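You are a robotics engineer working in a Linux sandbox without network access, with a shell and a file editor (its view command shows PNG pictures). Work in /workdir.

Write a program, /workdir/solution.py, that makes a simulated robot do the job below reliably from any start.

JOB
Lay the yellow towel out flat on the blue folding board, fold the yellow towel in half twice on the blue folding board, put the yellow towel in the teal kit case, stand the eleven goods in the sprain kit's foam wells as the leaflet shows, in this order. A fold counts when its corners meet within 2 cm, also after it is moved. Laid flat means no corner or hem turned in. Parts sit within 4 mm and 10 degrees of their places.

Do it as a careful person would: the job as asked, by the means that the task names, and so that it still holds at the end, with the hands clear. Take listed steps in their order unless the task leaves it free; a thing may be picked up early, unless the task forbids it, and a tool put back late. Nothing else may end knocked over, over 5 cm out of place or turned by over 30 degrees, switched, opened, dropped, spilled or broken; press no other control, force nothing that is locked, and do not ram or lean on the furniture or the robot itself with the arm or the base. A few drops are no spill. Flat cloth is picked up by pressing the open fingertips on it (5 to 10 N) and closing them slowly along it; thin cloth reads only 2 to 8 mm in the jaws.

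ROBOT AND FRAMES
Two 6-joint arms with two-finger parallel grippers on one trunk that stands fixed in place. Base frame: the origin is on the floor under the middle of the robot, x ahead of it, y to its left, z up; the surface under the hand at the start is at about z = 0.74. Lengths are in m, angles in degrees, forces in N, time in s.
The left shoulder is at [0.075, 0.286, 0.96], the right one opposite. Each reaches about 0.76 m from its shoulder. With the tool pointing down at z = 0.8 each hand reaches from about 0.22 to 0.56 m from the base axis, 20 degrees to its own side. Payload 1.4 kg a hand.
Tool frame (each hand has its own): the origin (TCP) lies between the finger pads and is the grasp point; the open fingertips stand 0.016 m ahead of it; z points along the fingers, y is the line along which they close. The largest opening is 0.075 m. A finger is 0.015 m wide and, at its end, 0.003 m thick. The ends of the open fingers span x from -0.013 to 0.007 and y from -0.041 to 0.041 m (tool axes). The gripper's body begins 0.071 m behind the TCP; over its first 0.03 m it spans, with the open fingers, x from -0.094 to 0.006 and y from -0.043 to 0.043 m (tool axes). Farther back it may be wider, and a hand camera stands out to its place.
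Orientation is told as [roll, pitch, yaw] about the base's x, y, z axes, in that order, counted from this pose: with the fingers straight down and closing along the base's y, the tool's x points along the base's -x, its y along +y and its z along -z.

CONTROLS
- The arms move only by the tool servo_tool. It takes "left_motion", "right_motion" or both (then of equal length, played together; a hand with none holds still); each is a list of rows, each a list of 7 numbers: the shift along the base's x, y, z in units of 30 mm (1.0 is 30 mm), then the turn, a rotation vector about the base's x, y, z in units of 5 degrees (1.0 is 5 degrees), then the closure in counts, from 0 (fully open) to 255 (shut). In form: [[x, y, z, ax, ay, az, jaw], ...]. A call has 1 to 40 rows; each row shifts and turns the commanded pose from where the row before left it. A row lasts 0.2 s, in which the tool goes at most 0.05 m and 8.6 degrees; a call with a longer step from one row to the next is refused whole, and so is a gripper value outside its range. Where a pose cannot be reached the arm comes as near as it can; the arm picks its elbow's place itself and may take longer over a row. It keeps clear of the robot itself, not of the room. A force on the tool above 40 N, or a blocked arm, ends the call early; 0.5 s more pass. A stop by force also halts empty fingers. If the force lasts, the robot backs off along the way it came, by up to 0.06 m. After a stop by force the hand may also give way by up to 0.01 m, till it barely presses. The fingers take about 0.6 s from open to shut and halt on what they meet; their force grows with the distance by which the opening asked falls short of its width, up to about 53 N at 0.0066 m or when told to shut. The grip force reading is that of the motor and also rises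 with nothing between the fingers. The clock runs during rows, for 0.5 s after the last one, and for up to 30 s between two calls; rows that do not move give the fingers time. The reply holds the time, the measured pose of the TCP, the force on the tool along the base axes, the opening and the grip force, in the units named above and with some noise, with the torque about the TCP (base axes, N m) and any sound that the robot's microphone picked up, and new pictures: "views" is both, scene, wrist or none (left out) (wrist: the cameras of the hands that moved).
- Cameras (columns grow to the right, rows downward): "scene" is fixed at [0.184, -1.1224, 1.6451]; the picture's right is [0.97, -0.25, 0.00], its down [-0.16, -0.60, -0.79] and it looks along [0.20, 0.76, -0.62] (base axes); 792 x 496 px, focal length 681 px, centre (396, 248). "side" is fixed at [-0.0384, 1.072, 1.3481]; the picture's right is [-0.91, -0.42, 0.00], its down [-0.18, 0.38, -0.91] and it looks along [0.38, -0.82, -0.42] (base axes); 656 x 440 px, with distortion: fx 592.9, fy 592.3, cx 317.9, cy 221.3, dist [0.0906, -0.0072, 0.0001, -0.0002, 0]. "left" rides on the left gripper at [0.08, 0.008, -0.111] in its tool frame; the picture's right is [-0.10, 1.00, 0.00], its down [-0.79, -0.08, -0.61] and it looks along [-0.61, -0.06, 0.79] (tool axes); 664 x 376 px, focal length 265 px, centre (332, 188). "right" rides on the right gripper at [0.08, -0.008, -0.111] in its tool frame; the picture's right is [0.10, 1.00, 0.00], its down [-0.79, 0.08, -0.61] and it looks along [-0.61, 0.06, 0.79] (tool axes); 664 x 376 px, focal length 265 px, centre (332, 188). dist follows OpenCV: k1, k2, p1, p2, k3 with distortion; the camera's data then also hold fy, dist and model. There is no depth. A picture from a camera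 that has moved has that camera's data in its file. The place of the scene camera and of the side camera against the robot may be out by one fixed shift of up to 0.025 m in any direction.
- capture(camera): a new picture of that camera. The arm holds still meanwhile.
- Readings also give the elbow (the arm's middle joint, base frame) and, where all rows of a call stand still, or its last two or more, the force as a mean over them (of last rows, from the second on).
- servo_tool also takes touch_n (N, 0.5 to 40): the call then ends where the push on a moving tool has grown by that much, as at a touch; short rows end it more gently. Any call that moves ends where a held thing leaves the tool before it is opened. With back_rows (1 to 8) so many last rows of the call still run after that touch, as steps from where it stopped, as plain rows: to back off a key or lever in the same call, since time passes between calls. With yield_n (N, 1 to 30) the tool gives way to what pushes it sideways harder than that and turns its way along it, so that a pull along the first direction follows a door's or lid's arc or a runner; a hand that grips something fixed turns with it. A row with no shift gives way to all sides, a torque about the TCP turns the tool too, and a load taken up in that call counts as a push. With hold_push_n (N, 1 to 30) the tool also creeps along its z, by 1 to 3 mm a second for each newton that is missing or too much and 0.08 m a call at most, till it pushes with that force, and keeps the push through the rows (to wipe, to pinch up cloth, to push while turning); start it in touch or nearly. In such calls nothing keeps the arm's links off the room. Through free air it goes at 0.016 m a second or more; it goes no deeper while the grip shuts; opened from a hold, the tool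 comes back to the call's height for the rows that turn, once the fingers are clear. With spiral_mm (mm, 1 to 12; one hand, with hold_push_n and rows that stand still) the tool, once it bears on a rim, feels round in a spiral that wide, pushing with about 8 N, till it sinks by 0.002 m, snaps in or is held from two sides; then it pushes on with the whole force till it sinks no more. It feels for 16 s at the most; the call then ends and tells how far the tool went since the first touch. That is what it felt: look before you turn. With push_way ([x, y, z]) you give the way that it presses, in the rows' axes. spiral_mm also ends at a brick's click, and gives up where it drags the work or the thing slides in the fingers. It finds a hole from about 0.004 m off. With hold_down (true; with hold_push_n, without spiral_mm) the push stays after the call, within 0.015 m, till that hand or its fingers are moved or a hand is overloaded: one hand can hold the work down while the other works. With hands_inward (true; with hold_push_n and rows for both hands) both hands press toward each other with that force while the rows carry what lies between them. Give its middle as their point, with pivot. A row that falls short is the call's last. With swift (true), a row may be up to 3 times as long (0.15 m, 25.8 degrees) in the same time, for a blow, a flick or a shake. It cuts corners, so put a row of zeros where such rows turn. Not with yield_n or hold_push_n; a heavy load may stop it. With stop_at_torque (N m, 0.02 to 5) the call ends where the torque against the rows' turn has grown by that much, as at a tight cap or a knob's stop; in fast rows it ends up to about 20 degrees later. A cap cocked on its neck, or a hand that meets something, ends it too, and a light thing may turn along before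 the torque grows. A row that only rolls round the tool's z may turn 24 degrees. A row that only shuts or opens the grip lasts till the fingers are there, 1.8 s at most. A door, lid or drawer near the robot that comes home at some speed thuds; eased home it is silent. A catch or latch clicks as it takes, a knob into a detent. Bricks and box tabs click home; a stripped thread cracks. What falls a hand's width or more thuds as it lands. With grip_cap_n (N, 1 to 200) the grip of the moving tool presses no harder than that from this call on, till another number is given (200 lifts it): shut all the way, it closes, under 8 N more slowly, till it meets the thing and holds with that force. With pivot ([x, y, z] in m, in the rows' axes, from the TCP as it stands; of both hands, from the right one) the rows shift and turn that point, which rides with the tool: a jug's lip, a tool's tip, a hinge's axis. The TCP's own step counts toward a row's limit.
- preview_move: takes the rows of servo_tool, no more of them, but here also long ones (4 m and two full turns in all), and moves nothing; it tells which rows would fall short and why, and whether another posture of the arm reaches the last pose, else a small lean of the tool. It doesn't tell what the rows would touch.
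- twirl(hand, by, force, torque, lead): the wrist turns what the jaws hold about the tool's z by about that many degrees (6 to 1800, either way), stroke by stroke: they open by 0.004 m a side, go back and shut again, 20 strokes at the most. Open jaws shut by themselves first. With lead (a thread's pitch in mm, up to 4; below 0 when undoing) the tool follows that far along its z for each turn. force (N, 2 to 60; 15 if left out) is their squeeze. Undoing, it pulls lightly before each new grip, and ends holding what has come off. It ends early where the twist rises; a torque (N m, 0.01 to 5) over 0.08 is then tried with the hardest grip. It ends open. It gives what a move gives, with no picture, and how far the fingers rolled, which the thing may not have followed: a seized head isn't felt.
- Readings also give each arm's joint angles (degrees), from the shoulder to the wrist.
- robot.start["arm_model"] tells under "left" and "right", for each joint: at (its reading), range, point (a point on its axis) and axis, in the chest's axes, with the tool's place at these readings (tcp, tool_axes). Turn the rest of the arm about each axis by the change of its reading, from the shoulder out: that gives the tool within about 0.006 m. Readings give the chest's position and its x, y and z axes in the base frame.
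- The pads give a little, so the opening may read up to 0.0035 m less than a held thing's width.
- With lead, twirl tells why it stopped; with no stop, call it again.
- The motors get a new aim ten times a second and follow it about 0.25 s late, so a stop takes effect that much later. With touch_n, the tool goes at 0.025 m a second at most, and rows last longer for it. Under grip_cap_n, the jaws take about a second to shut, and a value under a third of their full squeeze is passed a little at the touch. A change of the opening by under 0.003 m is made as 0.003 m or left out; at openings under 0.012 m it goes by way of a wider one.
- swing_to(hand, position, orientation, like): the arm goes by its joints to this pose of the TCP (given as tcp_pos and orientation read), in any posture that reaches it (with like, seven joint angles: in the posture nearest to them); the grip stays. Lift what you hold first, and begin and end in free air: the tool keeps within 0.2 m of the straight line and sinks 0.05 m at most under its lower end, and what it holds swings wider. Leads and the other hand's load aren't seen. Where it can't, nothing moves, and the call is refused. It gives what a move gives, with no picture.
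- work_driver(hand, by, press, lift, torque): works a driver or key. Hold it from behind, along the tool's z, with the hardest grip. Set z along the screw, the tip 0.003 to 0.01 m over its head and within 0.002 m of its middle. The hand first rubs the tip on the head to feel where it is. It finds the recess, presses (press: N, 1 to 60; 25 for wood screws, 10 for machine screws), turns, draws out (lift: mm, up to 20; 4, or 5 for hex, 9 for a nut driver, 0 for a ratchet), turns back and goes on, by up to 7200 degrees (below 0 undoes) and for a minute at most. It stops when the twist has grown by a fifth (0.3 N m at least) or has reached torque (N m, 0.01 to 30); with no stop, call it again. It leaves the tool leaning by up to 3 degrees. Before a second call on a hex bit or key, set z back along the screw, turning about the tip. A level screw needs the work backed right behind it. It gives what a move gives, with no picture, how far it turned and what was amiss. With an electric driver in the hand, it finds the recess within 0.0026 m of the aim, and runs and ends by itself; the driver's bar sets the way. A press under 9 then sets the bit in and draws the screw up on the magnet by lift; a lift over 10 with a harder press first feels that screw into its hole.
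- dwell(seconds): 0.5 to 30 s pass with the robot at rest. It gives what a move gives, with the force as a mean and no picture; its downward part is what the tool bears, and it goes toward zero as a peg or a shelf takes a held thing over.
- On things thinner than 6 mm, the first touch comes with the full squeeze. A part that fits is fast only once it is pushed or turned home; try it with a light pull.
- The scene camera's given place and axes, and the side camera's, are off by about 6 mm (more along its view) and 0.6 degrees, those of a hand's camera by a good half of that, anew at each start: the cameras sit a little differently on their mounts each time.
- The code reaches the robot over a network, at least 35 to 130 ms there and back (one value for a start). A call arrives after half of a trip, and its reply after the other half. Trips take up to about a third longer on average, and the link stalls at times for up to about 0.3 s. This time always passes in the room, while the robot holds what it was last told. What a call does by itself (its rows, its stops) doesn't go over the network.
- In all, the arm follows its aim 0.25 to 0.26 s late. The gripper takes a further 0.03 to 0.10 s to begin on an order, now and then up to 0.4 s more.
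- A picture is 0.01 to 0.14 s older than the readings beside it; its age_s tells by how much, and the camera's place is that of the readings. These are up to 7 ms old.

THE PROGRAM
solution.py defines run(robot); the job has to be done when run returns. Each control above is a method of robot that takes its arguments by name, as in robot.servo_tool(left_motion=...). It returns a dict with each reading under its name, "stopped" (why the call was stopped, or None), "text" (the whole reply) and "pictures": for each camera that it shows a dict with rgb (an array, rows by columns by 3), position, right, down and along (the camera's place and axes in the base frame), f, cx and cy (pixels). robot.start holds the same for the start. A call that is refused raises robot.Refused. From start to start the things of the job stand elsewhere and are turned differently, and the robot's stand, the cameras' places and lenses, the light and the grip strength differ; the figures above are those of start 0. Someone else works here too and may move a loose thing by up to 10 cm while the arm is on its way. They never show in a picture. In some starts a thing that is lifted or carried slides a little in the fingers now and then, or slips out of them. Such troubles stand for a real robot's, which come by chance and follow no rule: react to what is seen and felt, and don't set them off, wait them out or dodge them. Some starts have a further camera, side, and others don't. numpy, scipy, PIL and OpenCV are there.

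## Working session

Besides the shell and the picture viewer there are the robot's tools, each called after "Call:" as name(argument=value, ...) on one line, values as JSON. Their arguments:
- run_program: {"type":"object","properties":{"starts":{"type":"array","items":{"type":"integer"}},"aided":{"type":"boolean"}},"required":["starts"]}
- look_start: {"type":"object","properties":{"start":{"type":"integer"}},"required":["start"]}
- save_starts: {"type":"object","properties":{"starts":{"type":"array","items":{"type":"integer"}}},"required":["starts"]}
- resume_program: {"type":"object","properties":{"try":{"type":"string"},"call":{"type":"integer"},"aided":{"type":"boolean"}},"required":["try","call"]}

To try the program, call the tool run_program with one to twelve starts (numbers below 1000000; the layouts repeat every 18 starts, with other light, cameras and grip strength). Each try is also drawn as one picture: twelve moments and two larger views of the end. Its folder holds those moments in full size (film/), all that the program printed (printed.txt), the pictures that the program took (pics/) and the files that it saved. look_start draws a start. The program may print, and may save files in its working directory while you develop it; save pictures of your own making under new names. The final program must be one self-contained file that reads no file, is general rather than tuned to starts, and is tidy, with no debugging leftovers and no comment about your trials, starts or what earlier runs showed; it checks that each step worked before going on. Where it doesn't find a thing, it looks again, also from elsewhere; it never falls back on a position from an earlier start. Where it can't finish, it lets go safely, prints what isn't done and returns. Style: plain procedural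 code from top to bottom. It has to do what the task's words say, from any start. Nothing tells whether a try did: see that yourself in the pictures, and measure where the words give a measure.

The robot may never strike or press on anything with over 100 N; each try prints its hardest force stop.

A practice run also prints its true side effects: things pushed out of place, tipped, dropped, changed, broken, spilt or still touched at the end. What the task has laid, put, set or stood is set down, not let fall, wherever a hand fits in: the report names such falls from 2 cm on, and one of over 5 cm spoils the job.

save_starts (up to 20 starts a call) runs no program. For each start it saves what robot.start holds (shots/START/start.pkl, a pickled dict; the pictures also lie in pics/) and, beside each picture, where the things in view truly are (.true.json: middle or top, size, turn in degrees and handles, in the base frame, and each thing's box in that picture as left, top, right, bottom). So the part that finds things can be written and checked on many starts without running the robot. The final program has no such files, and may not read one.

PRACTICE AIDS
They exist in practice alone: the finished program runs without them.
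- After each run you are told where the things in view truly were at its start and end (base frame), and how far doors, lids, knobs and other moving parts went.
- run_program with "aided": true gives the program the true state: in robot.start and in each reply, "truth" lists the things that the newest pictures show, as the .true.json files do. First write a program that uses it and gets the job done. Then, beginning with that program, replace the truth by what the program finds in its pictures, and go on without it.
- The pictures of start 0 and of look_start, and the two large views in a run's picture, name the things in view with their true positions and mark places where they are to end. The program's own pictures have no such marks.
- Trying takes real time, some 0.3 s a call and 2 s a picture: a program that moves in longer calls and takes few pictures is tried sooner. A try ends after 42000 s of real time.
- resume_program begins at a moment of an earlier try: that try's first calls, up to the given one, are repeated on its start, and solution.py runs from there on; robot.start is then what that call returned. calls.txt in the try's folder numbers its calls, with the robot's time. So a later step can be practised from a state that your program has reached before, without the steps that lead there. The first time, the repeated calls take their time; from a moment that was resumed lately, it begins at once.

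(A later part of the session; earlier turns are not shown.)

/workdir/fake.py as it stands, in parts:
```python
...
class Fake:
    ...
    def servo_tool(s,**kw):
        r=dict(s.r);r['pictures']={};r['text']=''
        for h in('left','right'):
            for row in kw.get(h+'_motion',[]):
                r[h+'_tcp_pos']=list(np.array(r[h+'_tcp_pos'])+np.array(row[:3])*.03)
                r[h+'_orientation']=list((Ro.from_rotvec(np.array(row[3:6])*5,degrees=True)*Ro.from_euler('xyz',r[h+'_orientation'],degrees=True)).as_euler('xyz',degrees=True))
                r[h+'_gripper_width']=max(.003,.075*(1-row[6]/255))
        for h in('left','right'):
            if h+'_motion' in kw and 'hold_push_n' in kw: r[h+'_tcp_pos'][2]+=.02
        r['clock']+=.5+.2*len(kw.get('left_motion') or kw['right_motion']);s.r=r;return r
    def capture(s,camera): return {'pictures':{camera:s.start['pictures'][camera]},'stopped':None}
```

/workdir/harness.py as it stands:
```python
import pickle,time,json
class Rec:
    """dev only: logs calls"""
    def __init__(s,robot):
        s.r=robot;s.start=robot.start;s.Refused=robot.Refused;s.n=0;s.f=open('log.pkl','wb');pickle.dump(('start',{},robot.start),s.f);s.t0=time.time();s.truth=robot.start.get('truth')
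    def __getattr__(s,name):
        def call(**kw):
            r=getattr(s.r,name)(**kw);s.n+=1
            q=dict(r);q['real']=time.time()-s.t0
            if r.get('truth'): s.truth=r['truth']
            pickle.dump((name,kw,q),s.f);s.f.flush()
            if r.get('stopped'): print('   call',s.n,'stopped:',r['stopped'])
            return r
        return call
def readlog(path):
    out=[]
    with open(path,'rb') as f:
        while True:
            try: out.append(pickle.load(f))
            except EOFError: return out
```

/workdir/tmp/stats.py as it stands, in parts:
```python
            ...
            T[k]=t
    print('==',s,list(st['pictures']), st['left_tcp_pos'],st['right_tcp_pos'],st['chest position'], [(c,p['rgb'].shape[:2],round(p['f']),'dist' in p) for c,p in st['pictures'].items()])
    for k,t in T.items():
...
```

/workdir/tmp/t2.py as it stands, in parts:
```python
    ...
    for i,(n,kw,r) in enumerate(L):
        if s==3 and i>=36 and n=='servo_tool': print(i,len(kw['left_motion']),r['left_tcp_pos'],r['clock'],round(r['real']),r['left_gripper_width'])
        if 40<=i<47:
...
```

View /workdir/tmp/a.png

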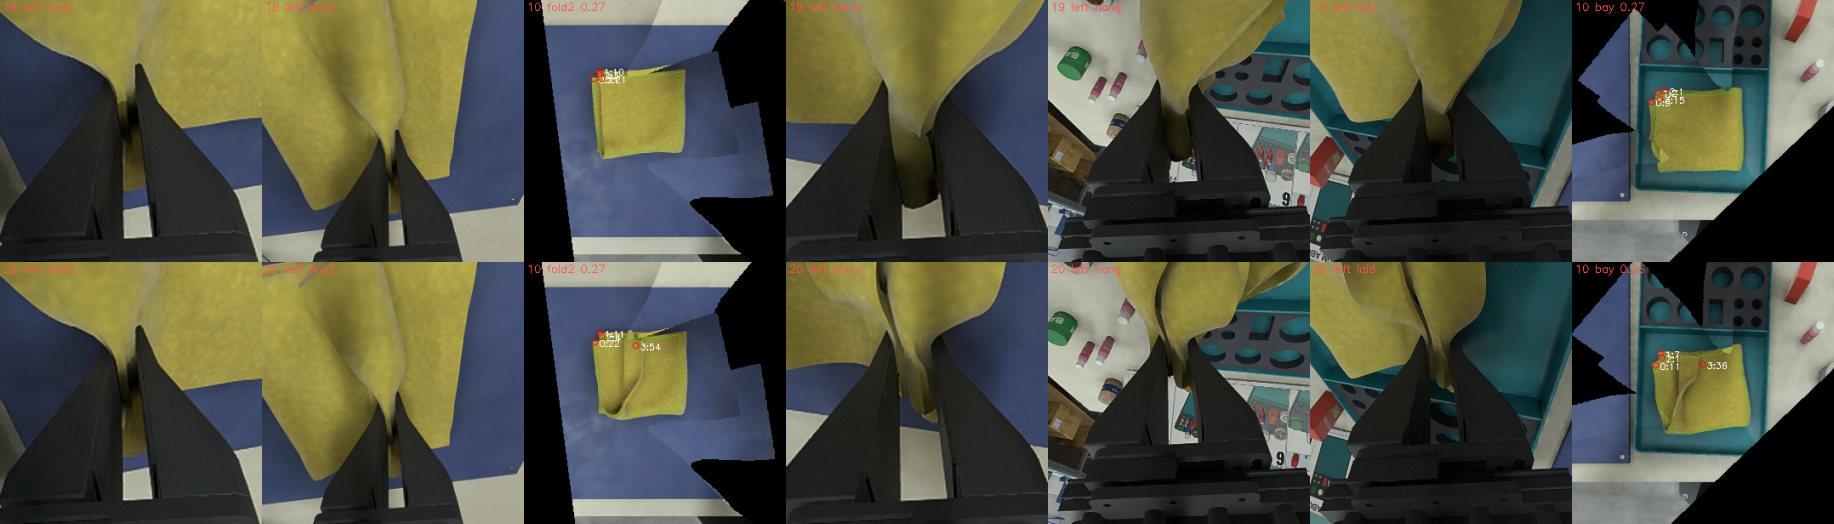

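```bash
cd /workdir
python3 - <<'EOF'
from harness import *
import numpy as np
for s in range(12):
    L=readlog(f'/workdir/runs/010_start{s}/log.pkl')
    for i,(n,kw,r) in enumerate(L):
        if r.get('stopped') or 'reach' in r.get('text',''):
            t=r['text'];j=t.find('reach')
            print(s,i,[k[0] for k in kw if 'motion' in k],len(kw.get('left_motion') or kw.get('right_motion')),(r['stopped'] or t[max(j-60,0):j+40])[:110].replace('\n',' '),'L',np.round(r['left_tcp_pos'],2),'R',np.round(r['right_tcp_pos'],2))
EOF
```

```text
0 30 ['l'] 15 46.5] left_elbow: [0.2399, 0.2552, 1.1651] left hand out of reach, approached as far as the arm can: L [0.45 0.18 0.85] R [0.31 0.01 0.79]
0 47 ['l', 'r'] 29 38.6] right_elbow: [0.169, -0.09, 1.1111] right hand out of reach, approached as far as the arm can: L [0.56 0.25 0.84] R [0.35 0.16 0.84]
0 53 ['l', 'r'] 5 4.4] right_elbow: [0.158, -0.0561, 1.064] right hand out of reach, approached as far as the arm can: L [0.58 0.25 0.76] R [0.33 0.21 0.77]
1 39 ['l'] 13 , 27.2] left_elbow: [0.255, 0.252, 1.1519] left hand out of reach, approached as far as the arm can: L [0.48 0.19 0.85] R [0.29 0.07 0.78]
1 41 ['l'] 8 , 27.7] left_elbow: [0.255, 0.252, 1.1519] left hand out of reach, approached as far as the arm can: L [0.48 0.19 0.85] R [0.29 0.07 0.78]
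1 45 ['r'] 6 .7] right_elbow: [0.1828, -0.1222, 1.137] right hand out of reach, approached as far as the arm can: L [0.47 0.19 0.81] R [0.29 0.07 0.78]
1 124 ['l'] 8 , 56.7] left_elbow: [0.2281, 0.27, 1.1771] left hand out of reach, approached as far as the arm can: L [0.43 0.19 0.91] R [0.29 0.07 0.78]
1 126 ['l'] 12 , 56.6] left_elbow: [0.2281, 0.27, 1.1771] left hand out of reach, approached as far as the arm can: L [0.43 0.19 0.91] R [0.29 0.07 0.78]
1 127 ['l'] 3 , 56.6] left_elbow: [0.2281, 0.27, 1.1771] left hand out of reach, approached as far as the arm can: L [0.43 0.19 0.91] R [0.29 0.07 0.78]
1 128 ['l'] 8 , 56.6] left_elbow: [0.2281, 0.27, 1.1771] left hand out of reach, approached as far as the arm can: L [0.43 0.19 0.91] R [0.29 0.07 0.78]
1 129 ['l'] 3 , 56.2] left_elbow: [0.2281, 0.27, 1.1771] left hand out of reach, approached as far as the arm can: L [0.43 0.19 0.91] R [0.29 0.07 0.78]
1 130 ['l'] 8 , 56.2] left_elbow: [0.2281, 0.27, 1.1771] left hand out of reach, approached as far as the arm can: L [0.43 0.19 0.91] R [0.29 0.07 0.78]
1 131 ['l'] 3 , 56.2] left_elbow: [0.2281, 0.27, 1.1771] left hand out of reach, approached as far as the arm can: L [0.43 0.19 0.91] R [0.29 0.07 0.78]
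1 132 ['l'] 8  56.2] left_elbow: [0.2279, 0.269, 1.1768] left hand out of reach, approached as far as the arm can: L [0.43 0.19 0.91] R [0.29 0.07 0.78]
2 23 ['r'] 6 stopped in row 6 (right hand): the arm was blocked; the commanded pose is now the measured one L [0.35 0.57 0.79] R [0.29 0.29 0.8 ]
4 31 ['l'] 14 30.3] left_elbow: [0.2071, 0.2698, 1.1901] left hand out of reach, approached as far as the arm can: L [0.43 0.2  0.88] R [0.28 0.08 0.79]
4 33 ['l'] 10 30.6] left_elbow: [0.2071, 0.2698, 1.1901] left hand out of reach, approached as far as the arm can: L [0.43 0.2  0.88] R [0.28 0.08 0.79]
4 37 ['r'] 8 5.2] right_elbow: [0.1721, -0.126, 1.147] right hand out of reach, approached as far as the arm can: L [0.42 0.2  0.83] R [0.28 0.08 0.79]
4 62 ['r'] 3 .0] right_elbow: [0.156, -0.0671, 1.0851] right hand out of reach, approached as far as the arm can: L [0.34 0.46 0.79] R [0.2  0.13 0.77]
4 63 ['r'] 8 .0] right_elbow: [0.156, -0.0671, 1.0851] right hand out of reach, approached as far as the arm can: L [0.34 0.46 0.79] R [0.2  0.13 0.77]
4 64 ['r'] 3 4.0] right_elbow: [0.156, -0.0658, 1.085] right hand out of reach, approached as far as the arm can: L [0.35 0.46 0.79] R [0.2  0.13 0.77]
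4 65 ['r'] 8 .0] right_elbow: [0.1561, -0.0659, 1.084] right hand out of reach, approached as far as the arm can: L [0.35 0.46 0.79] R [0.2  0.13 0.77]
4 66 ['r'] 3 .0] right_elbow: [0.1561, -0.0659, 1.084] right hand out of reach, approached as far as the arm can: L [0.35 0.46 0.79] R [0.2  0.13 0.77]
4 67 ['r'] 8 .0] right_elbow: [0.1561, -0.0659, 1.084] right hand out of reach, approached as far as the arm can: L [0.35 0.46 0.79] R [0.2  0.13 0.77]
5 54 ['l', 'r'] 8 stopped in row 5 (left hand): the held thing left the tool; the commanded pose is now the measured one L [0.33 0.26 0.76] R [0.39 0.02 0.77]
5 80 ['r', 'l'] 40 stopped in row 22 (left hand): the held thing left the tool; the commanded pose is now the measured one L [0.24 0.3  1.03] R [0.23 0.03 1.04]
6 36 ['l'] 13 9, 4.4] left_elbow: [0.153, 0.2909, 1.214] left hand out of reach, approached as far as the arm can: L [0.37 0.27 0.9 ] R [0.3  0.12 0.79]
6 38 ['l'] 14 1, 43.4] left_elbow: [0.191, 0.27, 1.1979] left hand out of reach, approached as far as the arm can: L [0.37 0.21 0.8 ] R [0.3  0.11 0.78]
6 39 ['l'] 3 1, 43.6] left_elbow: [0.191, 0.27, 1.1979] left hand out of reach, approached as far as the arm can: L [0.37 0.21 0.8 ] R [0.3  0.11 0.78]
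6 40 ['l'] 8 1, 43.6] left_elbow: [0.191, 0.27, 1.1979] left hand out of reach, approached as far as the arm can: L [0.37 0.21 0.8 ] R [0.3  0.11 0.78]
6 41 ['l'] 3 43.7] left_elbow: [0.1919, 0.2699, 1.1969] left hand out of reach, approached as far as the arm can: L [0.37 0.21 0.79] R [0.3  0.11 0.78]
6 42 ['l'] 8 43.7] left_elbow: [0.1919, 0.2699, 1.1969] left hand out of reach, approached as far as the arm can: L [0.37 0.21 0.79] R [0.3  0.11 0.78]
6 43 ['l'] 3 43.7] left_elbow: [0.1919, 0.2699, 1.1969] left hand out of reach, approached as far as the arm can: L [0.37 0.21 0.79] R [0.3  0.11 0.78]
6 44 ['l'] 8 43.7] left_elbow: [0.1931, 0.2701, 1.1969] left hand out of reach, approached as far as the arm can: L [0.37 0.21 0.79] R [0.3  0.11 0.78]
6 45 ['l'] 5 44.1] left_elbow: [0.1931, 0.2701, 1.1969] left hand out of reach, approached as far as the arm can: L [0.37 0.21 0.79] R [0.3  0.11 0.78]
6 46 ['r'] 7 .0] right_elbow: [0.195, -0.0979, 1.1011] right hand out of reach, approached as far as the arm can: L [0.37 0.21 0.79] R [0.3  0.11 0.78]
6 48 ['r'] 8 .5] right_elbow: [0.195, -0.0979, 1.1011] right hand out of reach, approached as far as the arm can: L [0.37 0.21 0.79] R [0.29 0.11 0.78]
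6 49 ['l'] 5 44.1] left_elbow: [0.1911, 0.2679, 1.1978] left hand out of reach, approached as far as the arm can: L [0.36 0.21 0.8 ] R [0.29 0.11 0.78]
6 74 ['r'] 7 .0] right_elbow: [0.146, -0.0709, 1.0991] right hand out of reach, approached as far as the arm can: L [0.35 0.5  0.78] R [0.24 0.18 0.78]
6 75 ['r'] 3 .0] right_elbow: [0.146, -0.0709, 1.0991] right hand out of reach, approached as far as the arm can: L [0.35 0.5  0.78] R [0.24 0.18 0.78]
6 118 ['l'] 8  45.8] left_elbow: [0.1931, 0.281, 1.1978] left hand out of reach, approached as far as the arm can: L [0.4  0.23 0.83] R [0.3  0.11 0.79]
7 89 ['r', 'l'] 40 stopped in row 22 (left hand): the held thing left the tool; the commanded pose is now the measured one L [0.27 0.44 0.99] R [0.26 0.18 0.99]
8 51 ['l'] 15  29.3] left_elbow: [0.247, 0.2549, 1.1601] left hand out of reach, approached as far as the arm can: L [0.44 0.17 0.9 ] R [0.28 0.08 0.78]
8 53 ['l'] 7  31.5] left_elbow: [0.247, 0.2549, 1.1601] left hand out of reach, approached as far as the arm can: L [0.44 0.16 0.9 ] R [0.28 0.08 0.78]
8 55 ['l'] 13  31.5] left_elbow: [0.247, 0.2549, 1.1601] left hand out of reach, approached as far as the arm can: L [0.44 0.16 0.9 ] R [0.28 0.08 0.78]
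8 56 ['l'] 3  31.5] left_elbow: [0.247, 0.2549, 1.1601] left hand out of reach, approached as far as the arm can: L [0.44 0.16 0.9 ] R [0.28 0.08 0.78]
8 57 ['l'] 8  31.5] left_elbow: [0.247, 0.2549, 1.1601] left hand out of reach, approached as far as the arm can: L [0.44 0.16 0.9 ] R [0.28 0.08 0.78]
8 58 ['l'] 3  31.5] left_elbow: [0.2479, 0.255, 1.1589] left hand out of reach, approached as far as the arm can: L [0.44 0.16 0.9 ] R [0.28 0.08 0.78]
8 59 ['l'] 8  31.5] left_elbow: [0.2479, 0.255, 1.1589] left hand out of reach, approached as far as the arm can: L [0.44 0.16 0.9 ] R [0.28 0.08 0.78]
8 60 ['l'] 3  31.5] left_elbow: [0.2479, 0.255, 1.1589] left hand out of reach, approached as far as the arm can: L [0.44 0.16 0.9 ] R [0.28 0.08 0.78]
8 61 ['l'] 8  31.5] left_elbow: [0.2479, 0.255, 1.1589] left hand out of reach, approached as far as the arm can: L [0.44 0.16 0.9 ] R [0.28 0.08 0.78]
8 65 ['r'] 8 .7] right_elbow: [0.178, -0.0999, 1.1169] right hand out of reach, approached as far as the arm can: L [0.44 0.16 0.93] R [0.28 0.13 0.81]
8 66 ['l'] 13 , 32.7] left_elbow: [0.245, 0.253, 1.1611] left hand out of reach, approached as far as the arm can: L [0.44 0.16 0.93] R [0.28 0.13 0.81]
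8 67 ['r'] 4 27.7] right_elbow: [0.1769, -0.1, 1.1181] right hand out of reach, approached as far as the arm can: L [0.44 0.16 0.93] R [0.28 0.13 0.81]
8 68 ['r'] 25 27.7] right_elbow: [0.1769, -0.1, 1.1181] right hand out of reach, approached as far as the arm can: L [0.44 0.16 0.93] R [0.28 0.13 0.81]
8 69 ['l'] 12  65.3] left_elbow: [0.1661, 0.303, 1.2099] left hand out of reach, approached as far as the arm can: L [0.39 0.21 0.99] R [0.28 0.13 0.81]
8 79 ['l', 'r'] 14 stopped in row 5 (left hand): the arm was blocked (arm near the other arm); the commanded pose is now the meas L [0.47 0.18 0.9 ] R [0.33 0.16 0.83]
8 82 ['l', 'r'] 20 85.7] left_elbow: [0.2089, 0.2961, 1.1898] left hand out of reach, approached as far as the arm can: L [0.44 0.22 0.88] R [0.35 0.16 0.82]
8 83 ['l', 'r'] 3 6] right_elbow: [0.1909, -0.1079, 1.1159] right hand out of reach, approached as far as the arm can: L [0.44 0.22 0.88] R [0.35 0.16 0.82]
10 102 ['l'] 8 stopped in row 7 (left hand): the held thing left the tool; the commanded pose is now the measured one L [0.48 0.19 0.77] R [ 0.27 -0.46  1.02]
11 74 ['l'] 8 stopped in row 5 (left hand): the held thing left the tool; the commanded pose is now the measured one L [0.32 0.46 0.78] R [ 0.27 -0.47  1.02]
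11 121 ['l', 'r'] 8 stopped in row 5 (right hand): the held thing left the tool; the commanded pose is now the measured one L [0.27 0.4  0.77] R [0.23 0.15 0.77]
11 123 ['l', 'r'] 8 stopped in row 3 (right hand): the held thing left the tool; the commanded pose is now the measured one L [0.27 0.4  0.77] R [0.23 0.15 0.77]
```

```bash
cd /workdir && ls && wc -l src/*.py
```

```text
__pycache__
brief.py
calls.py
dev.py
devlib.py
fake.py
harness.py
lib.py
maps.py
pics
runs
shots
solution.py
src
start0
tile.py
tmp
viz.py
  250 src/a_core.py
  442 src/b_sight.py
  265 src/c_move.py
  127 src/d_cloth_sight.py
  338 src/e_towel.py
 1422 total
```

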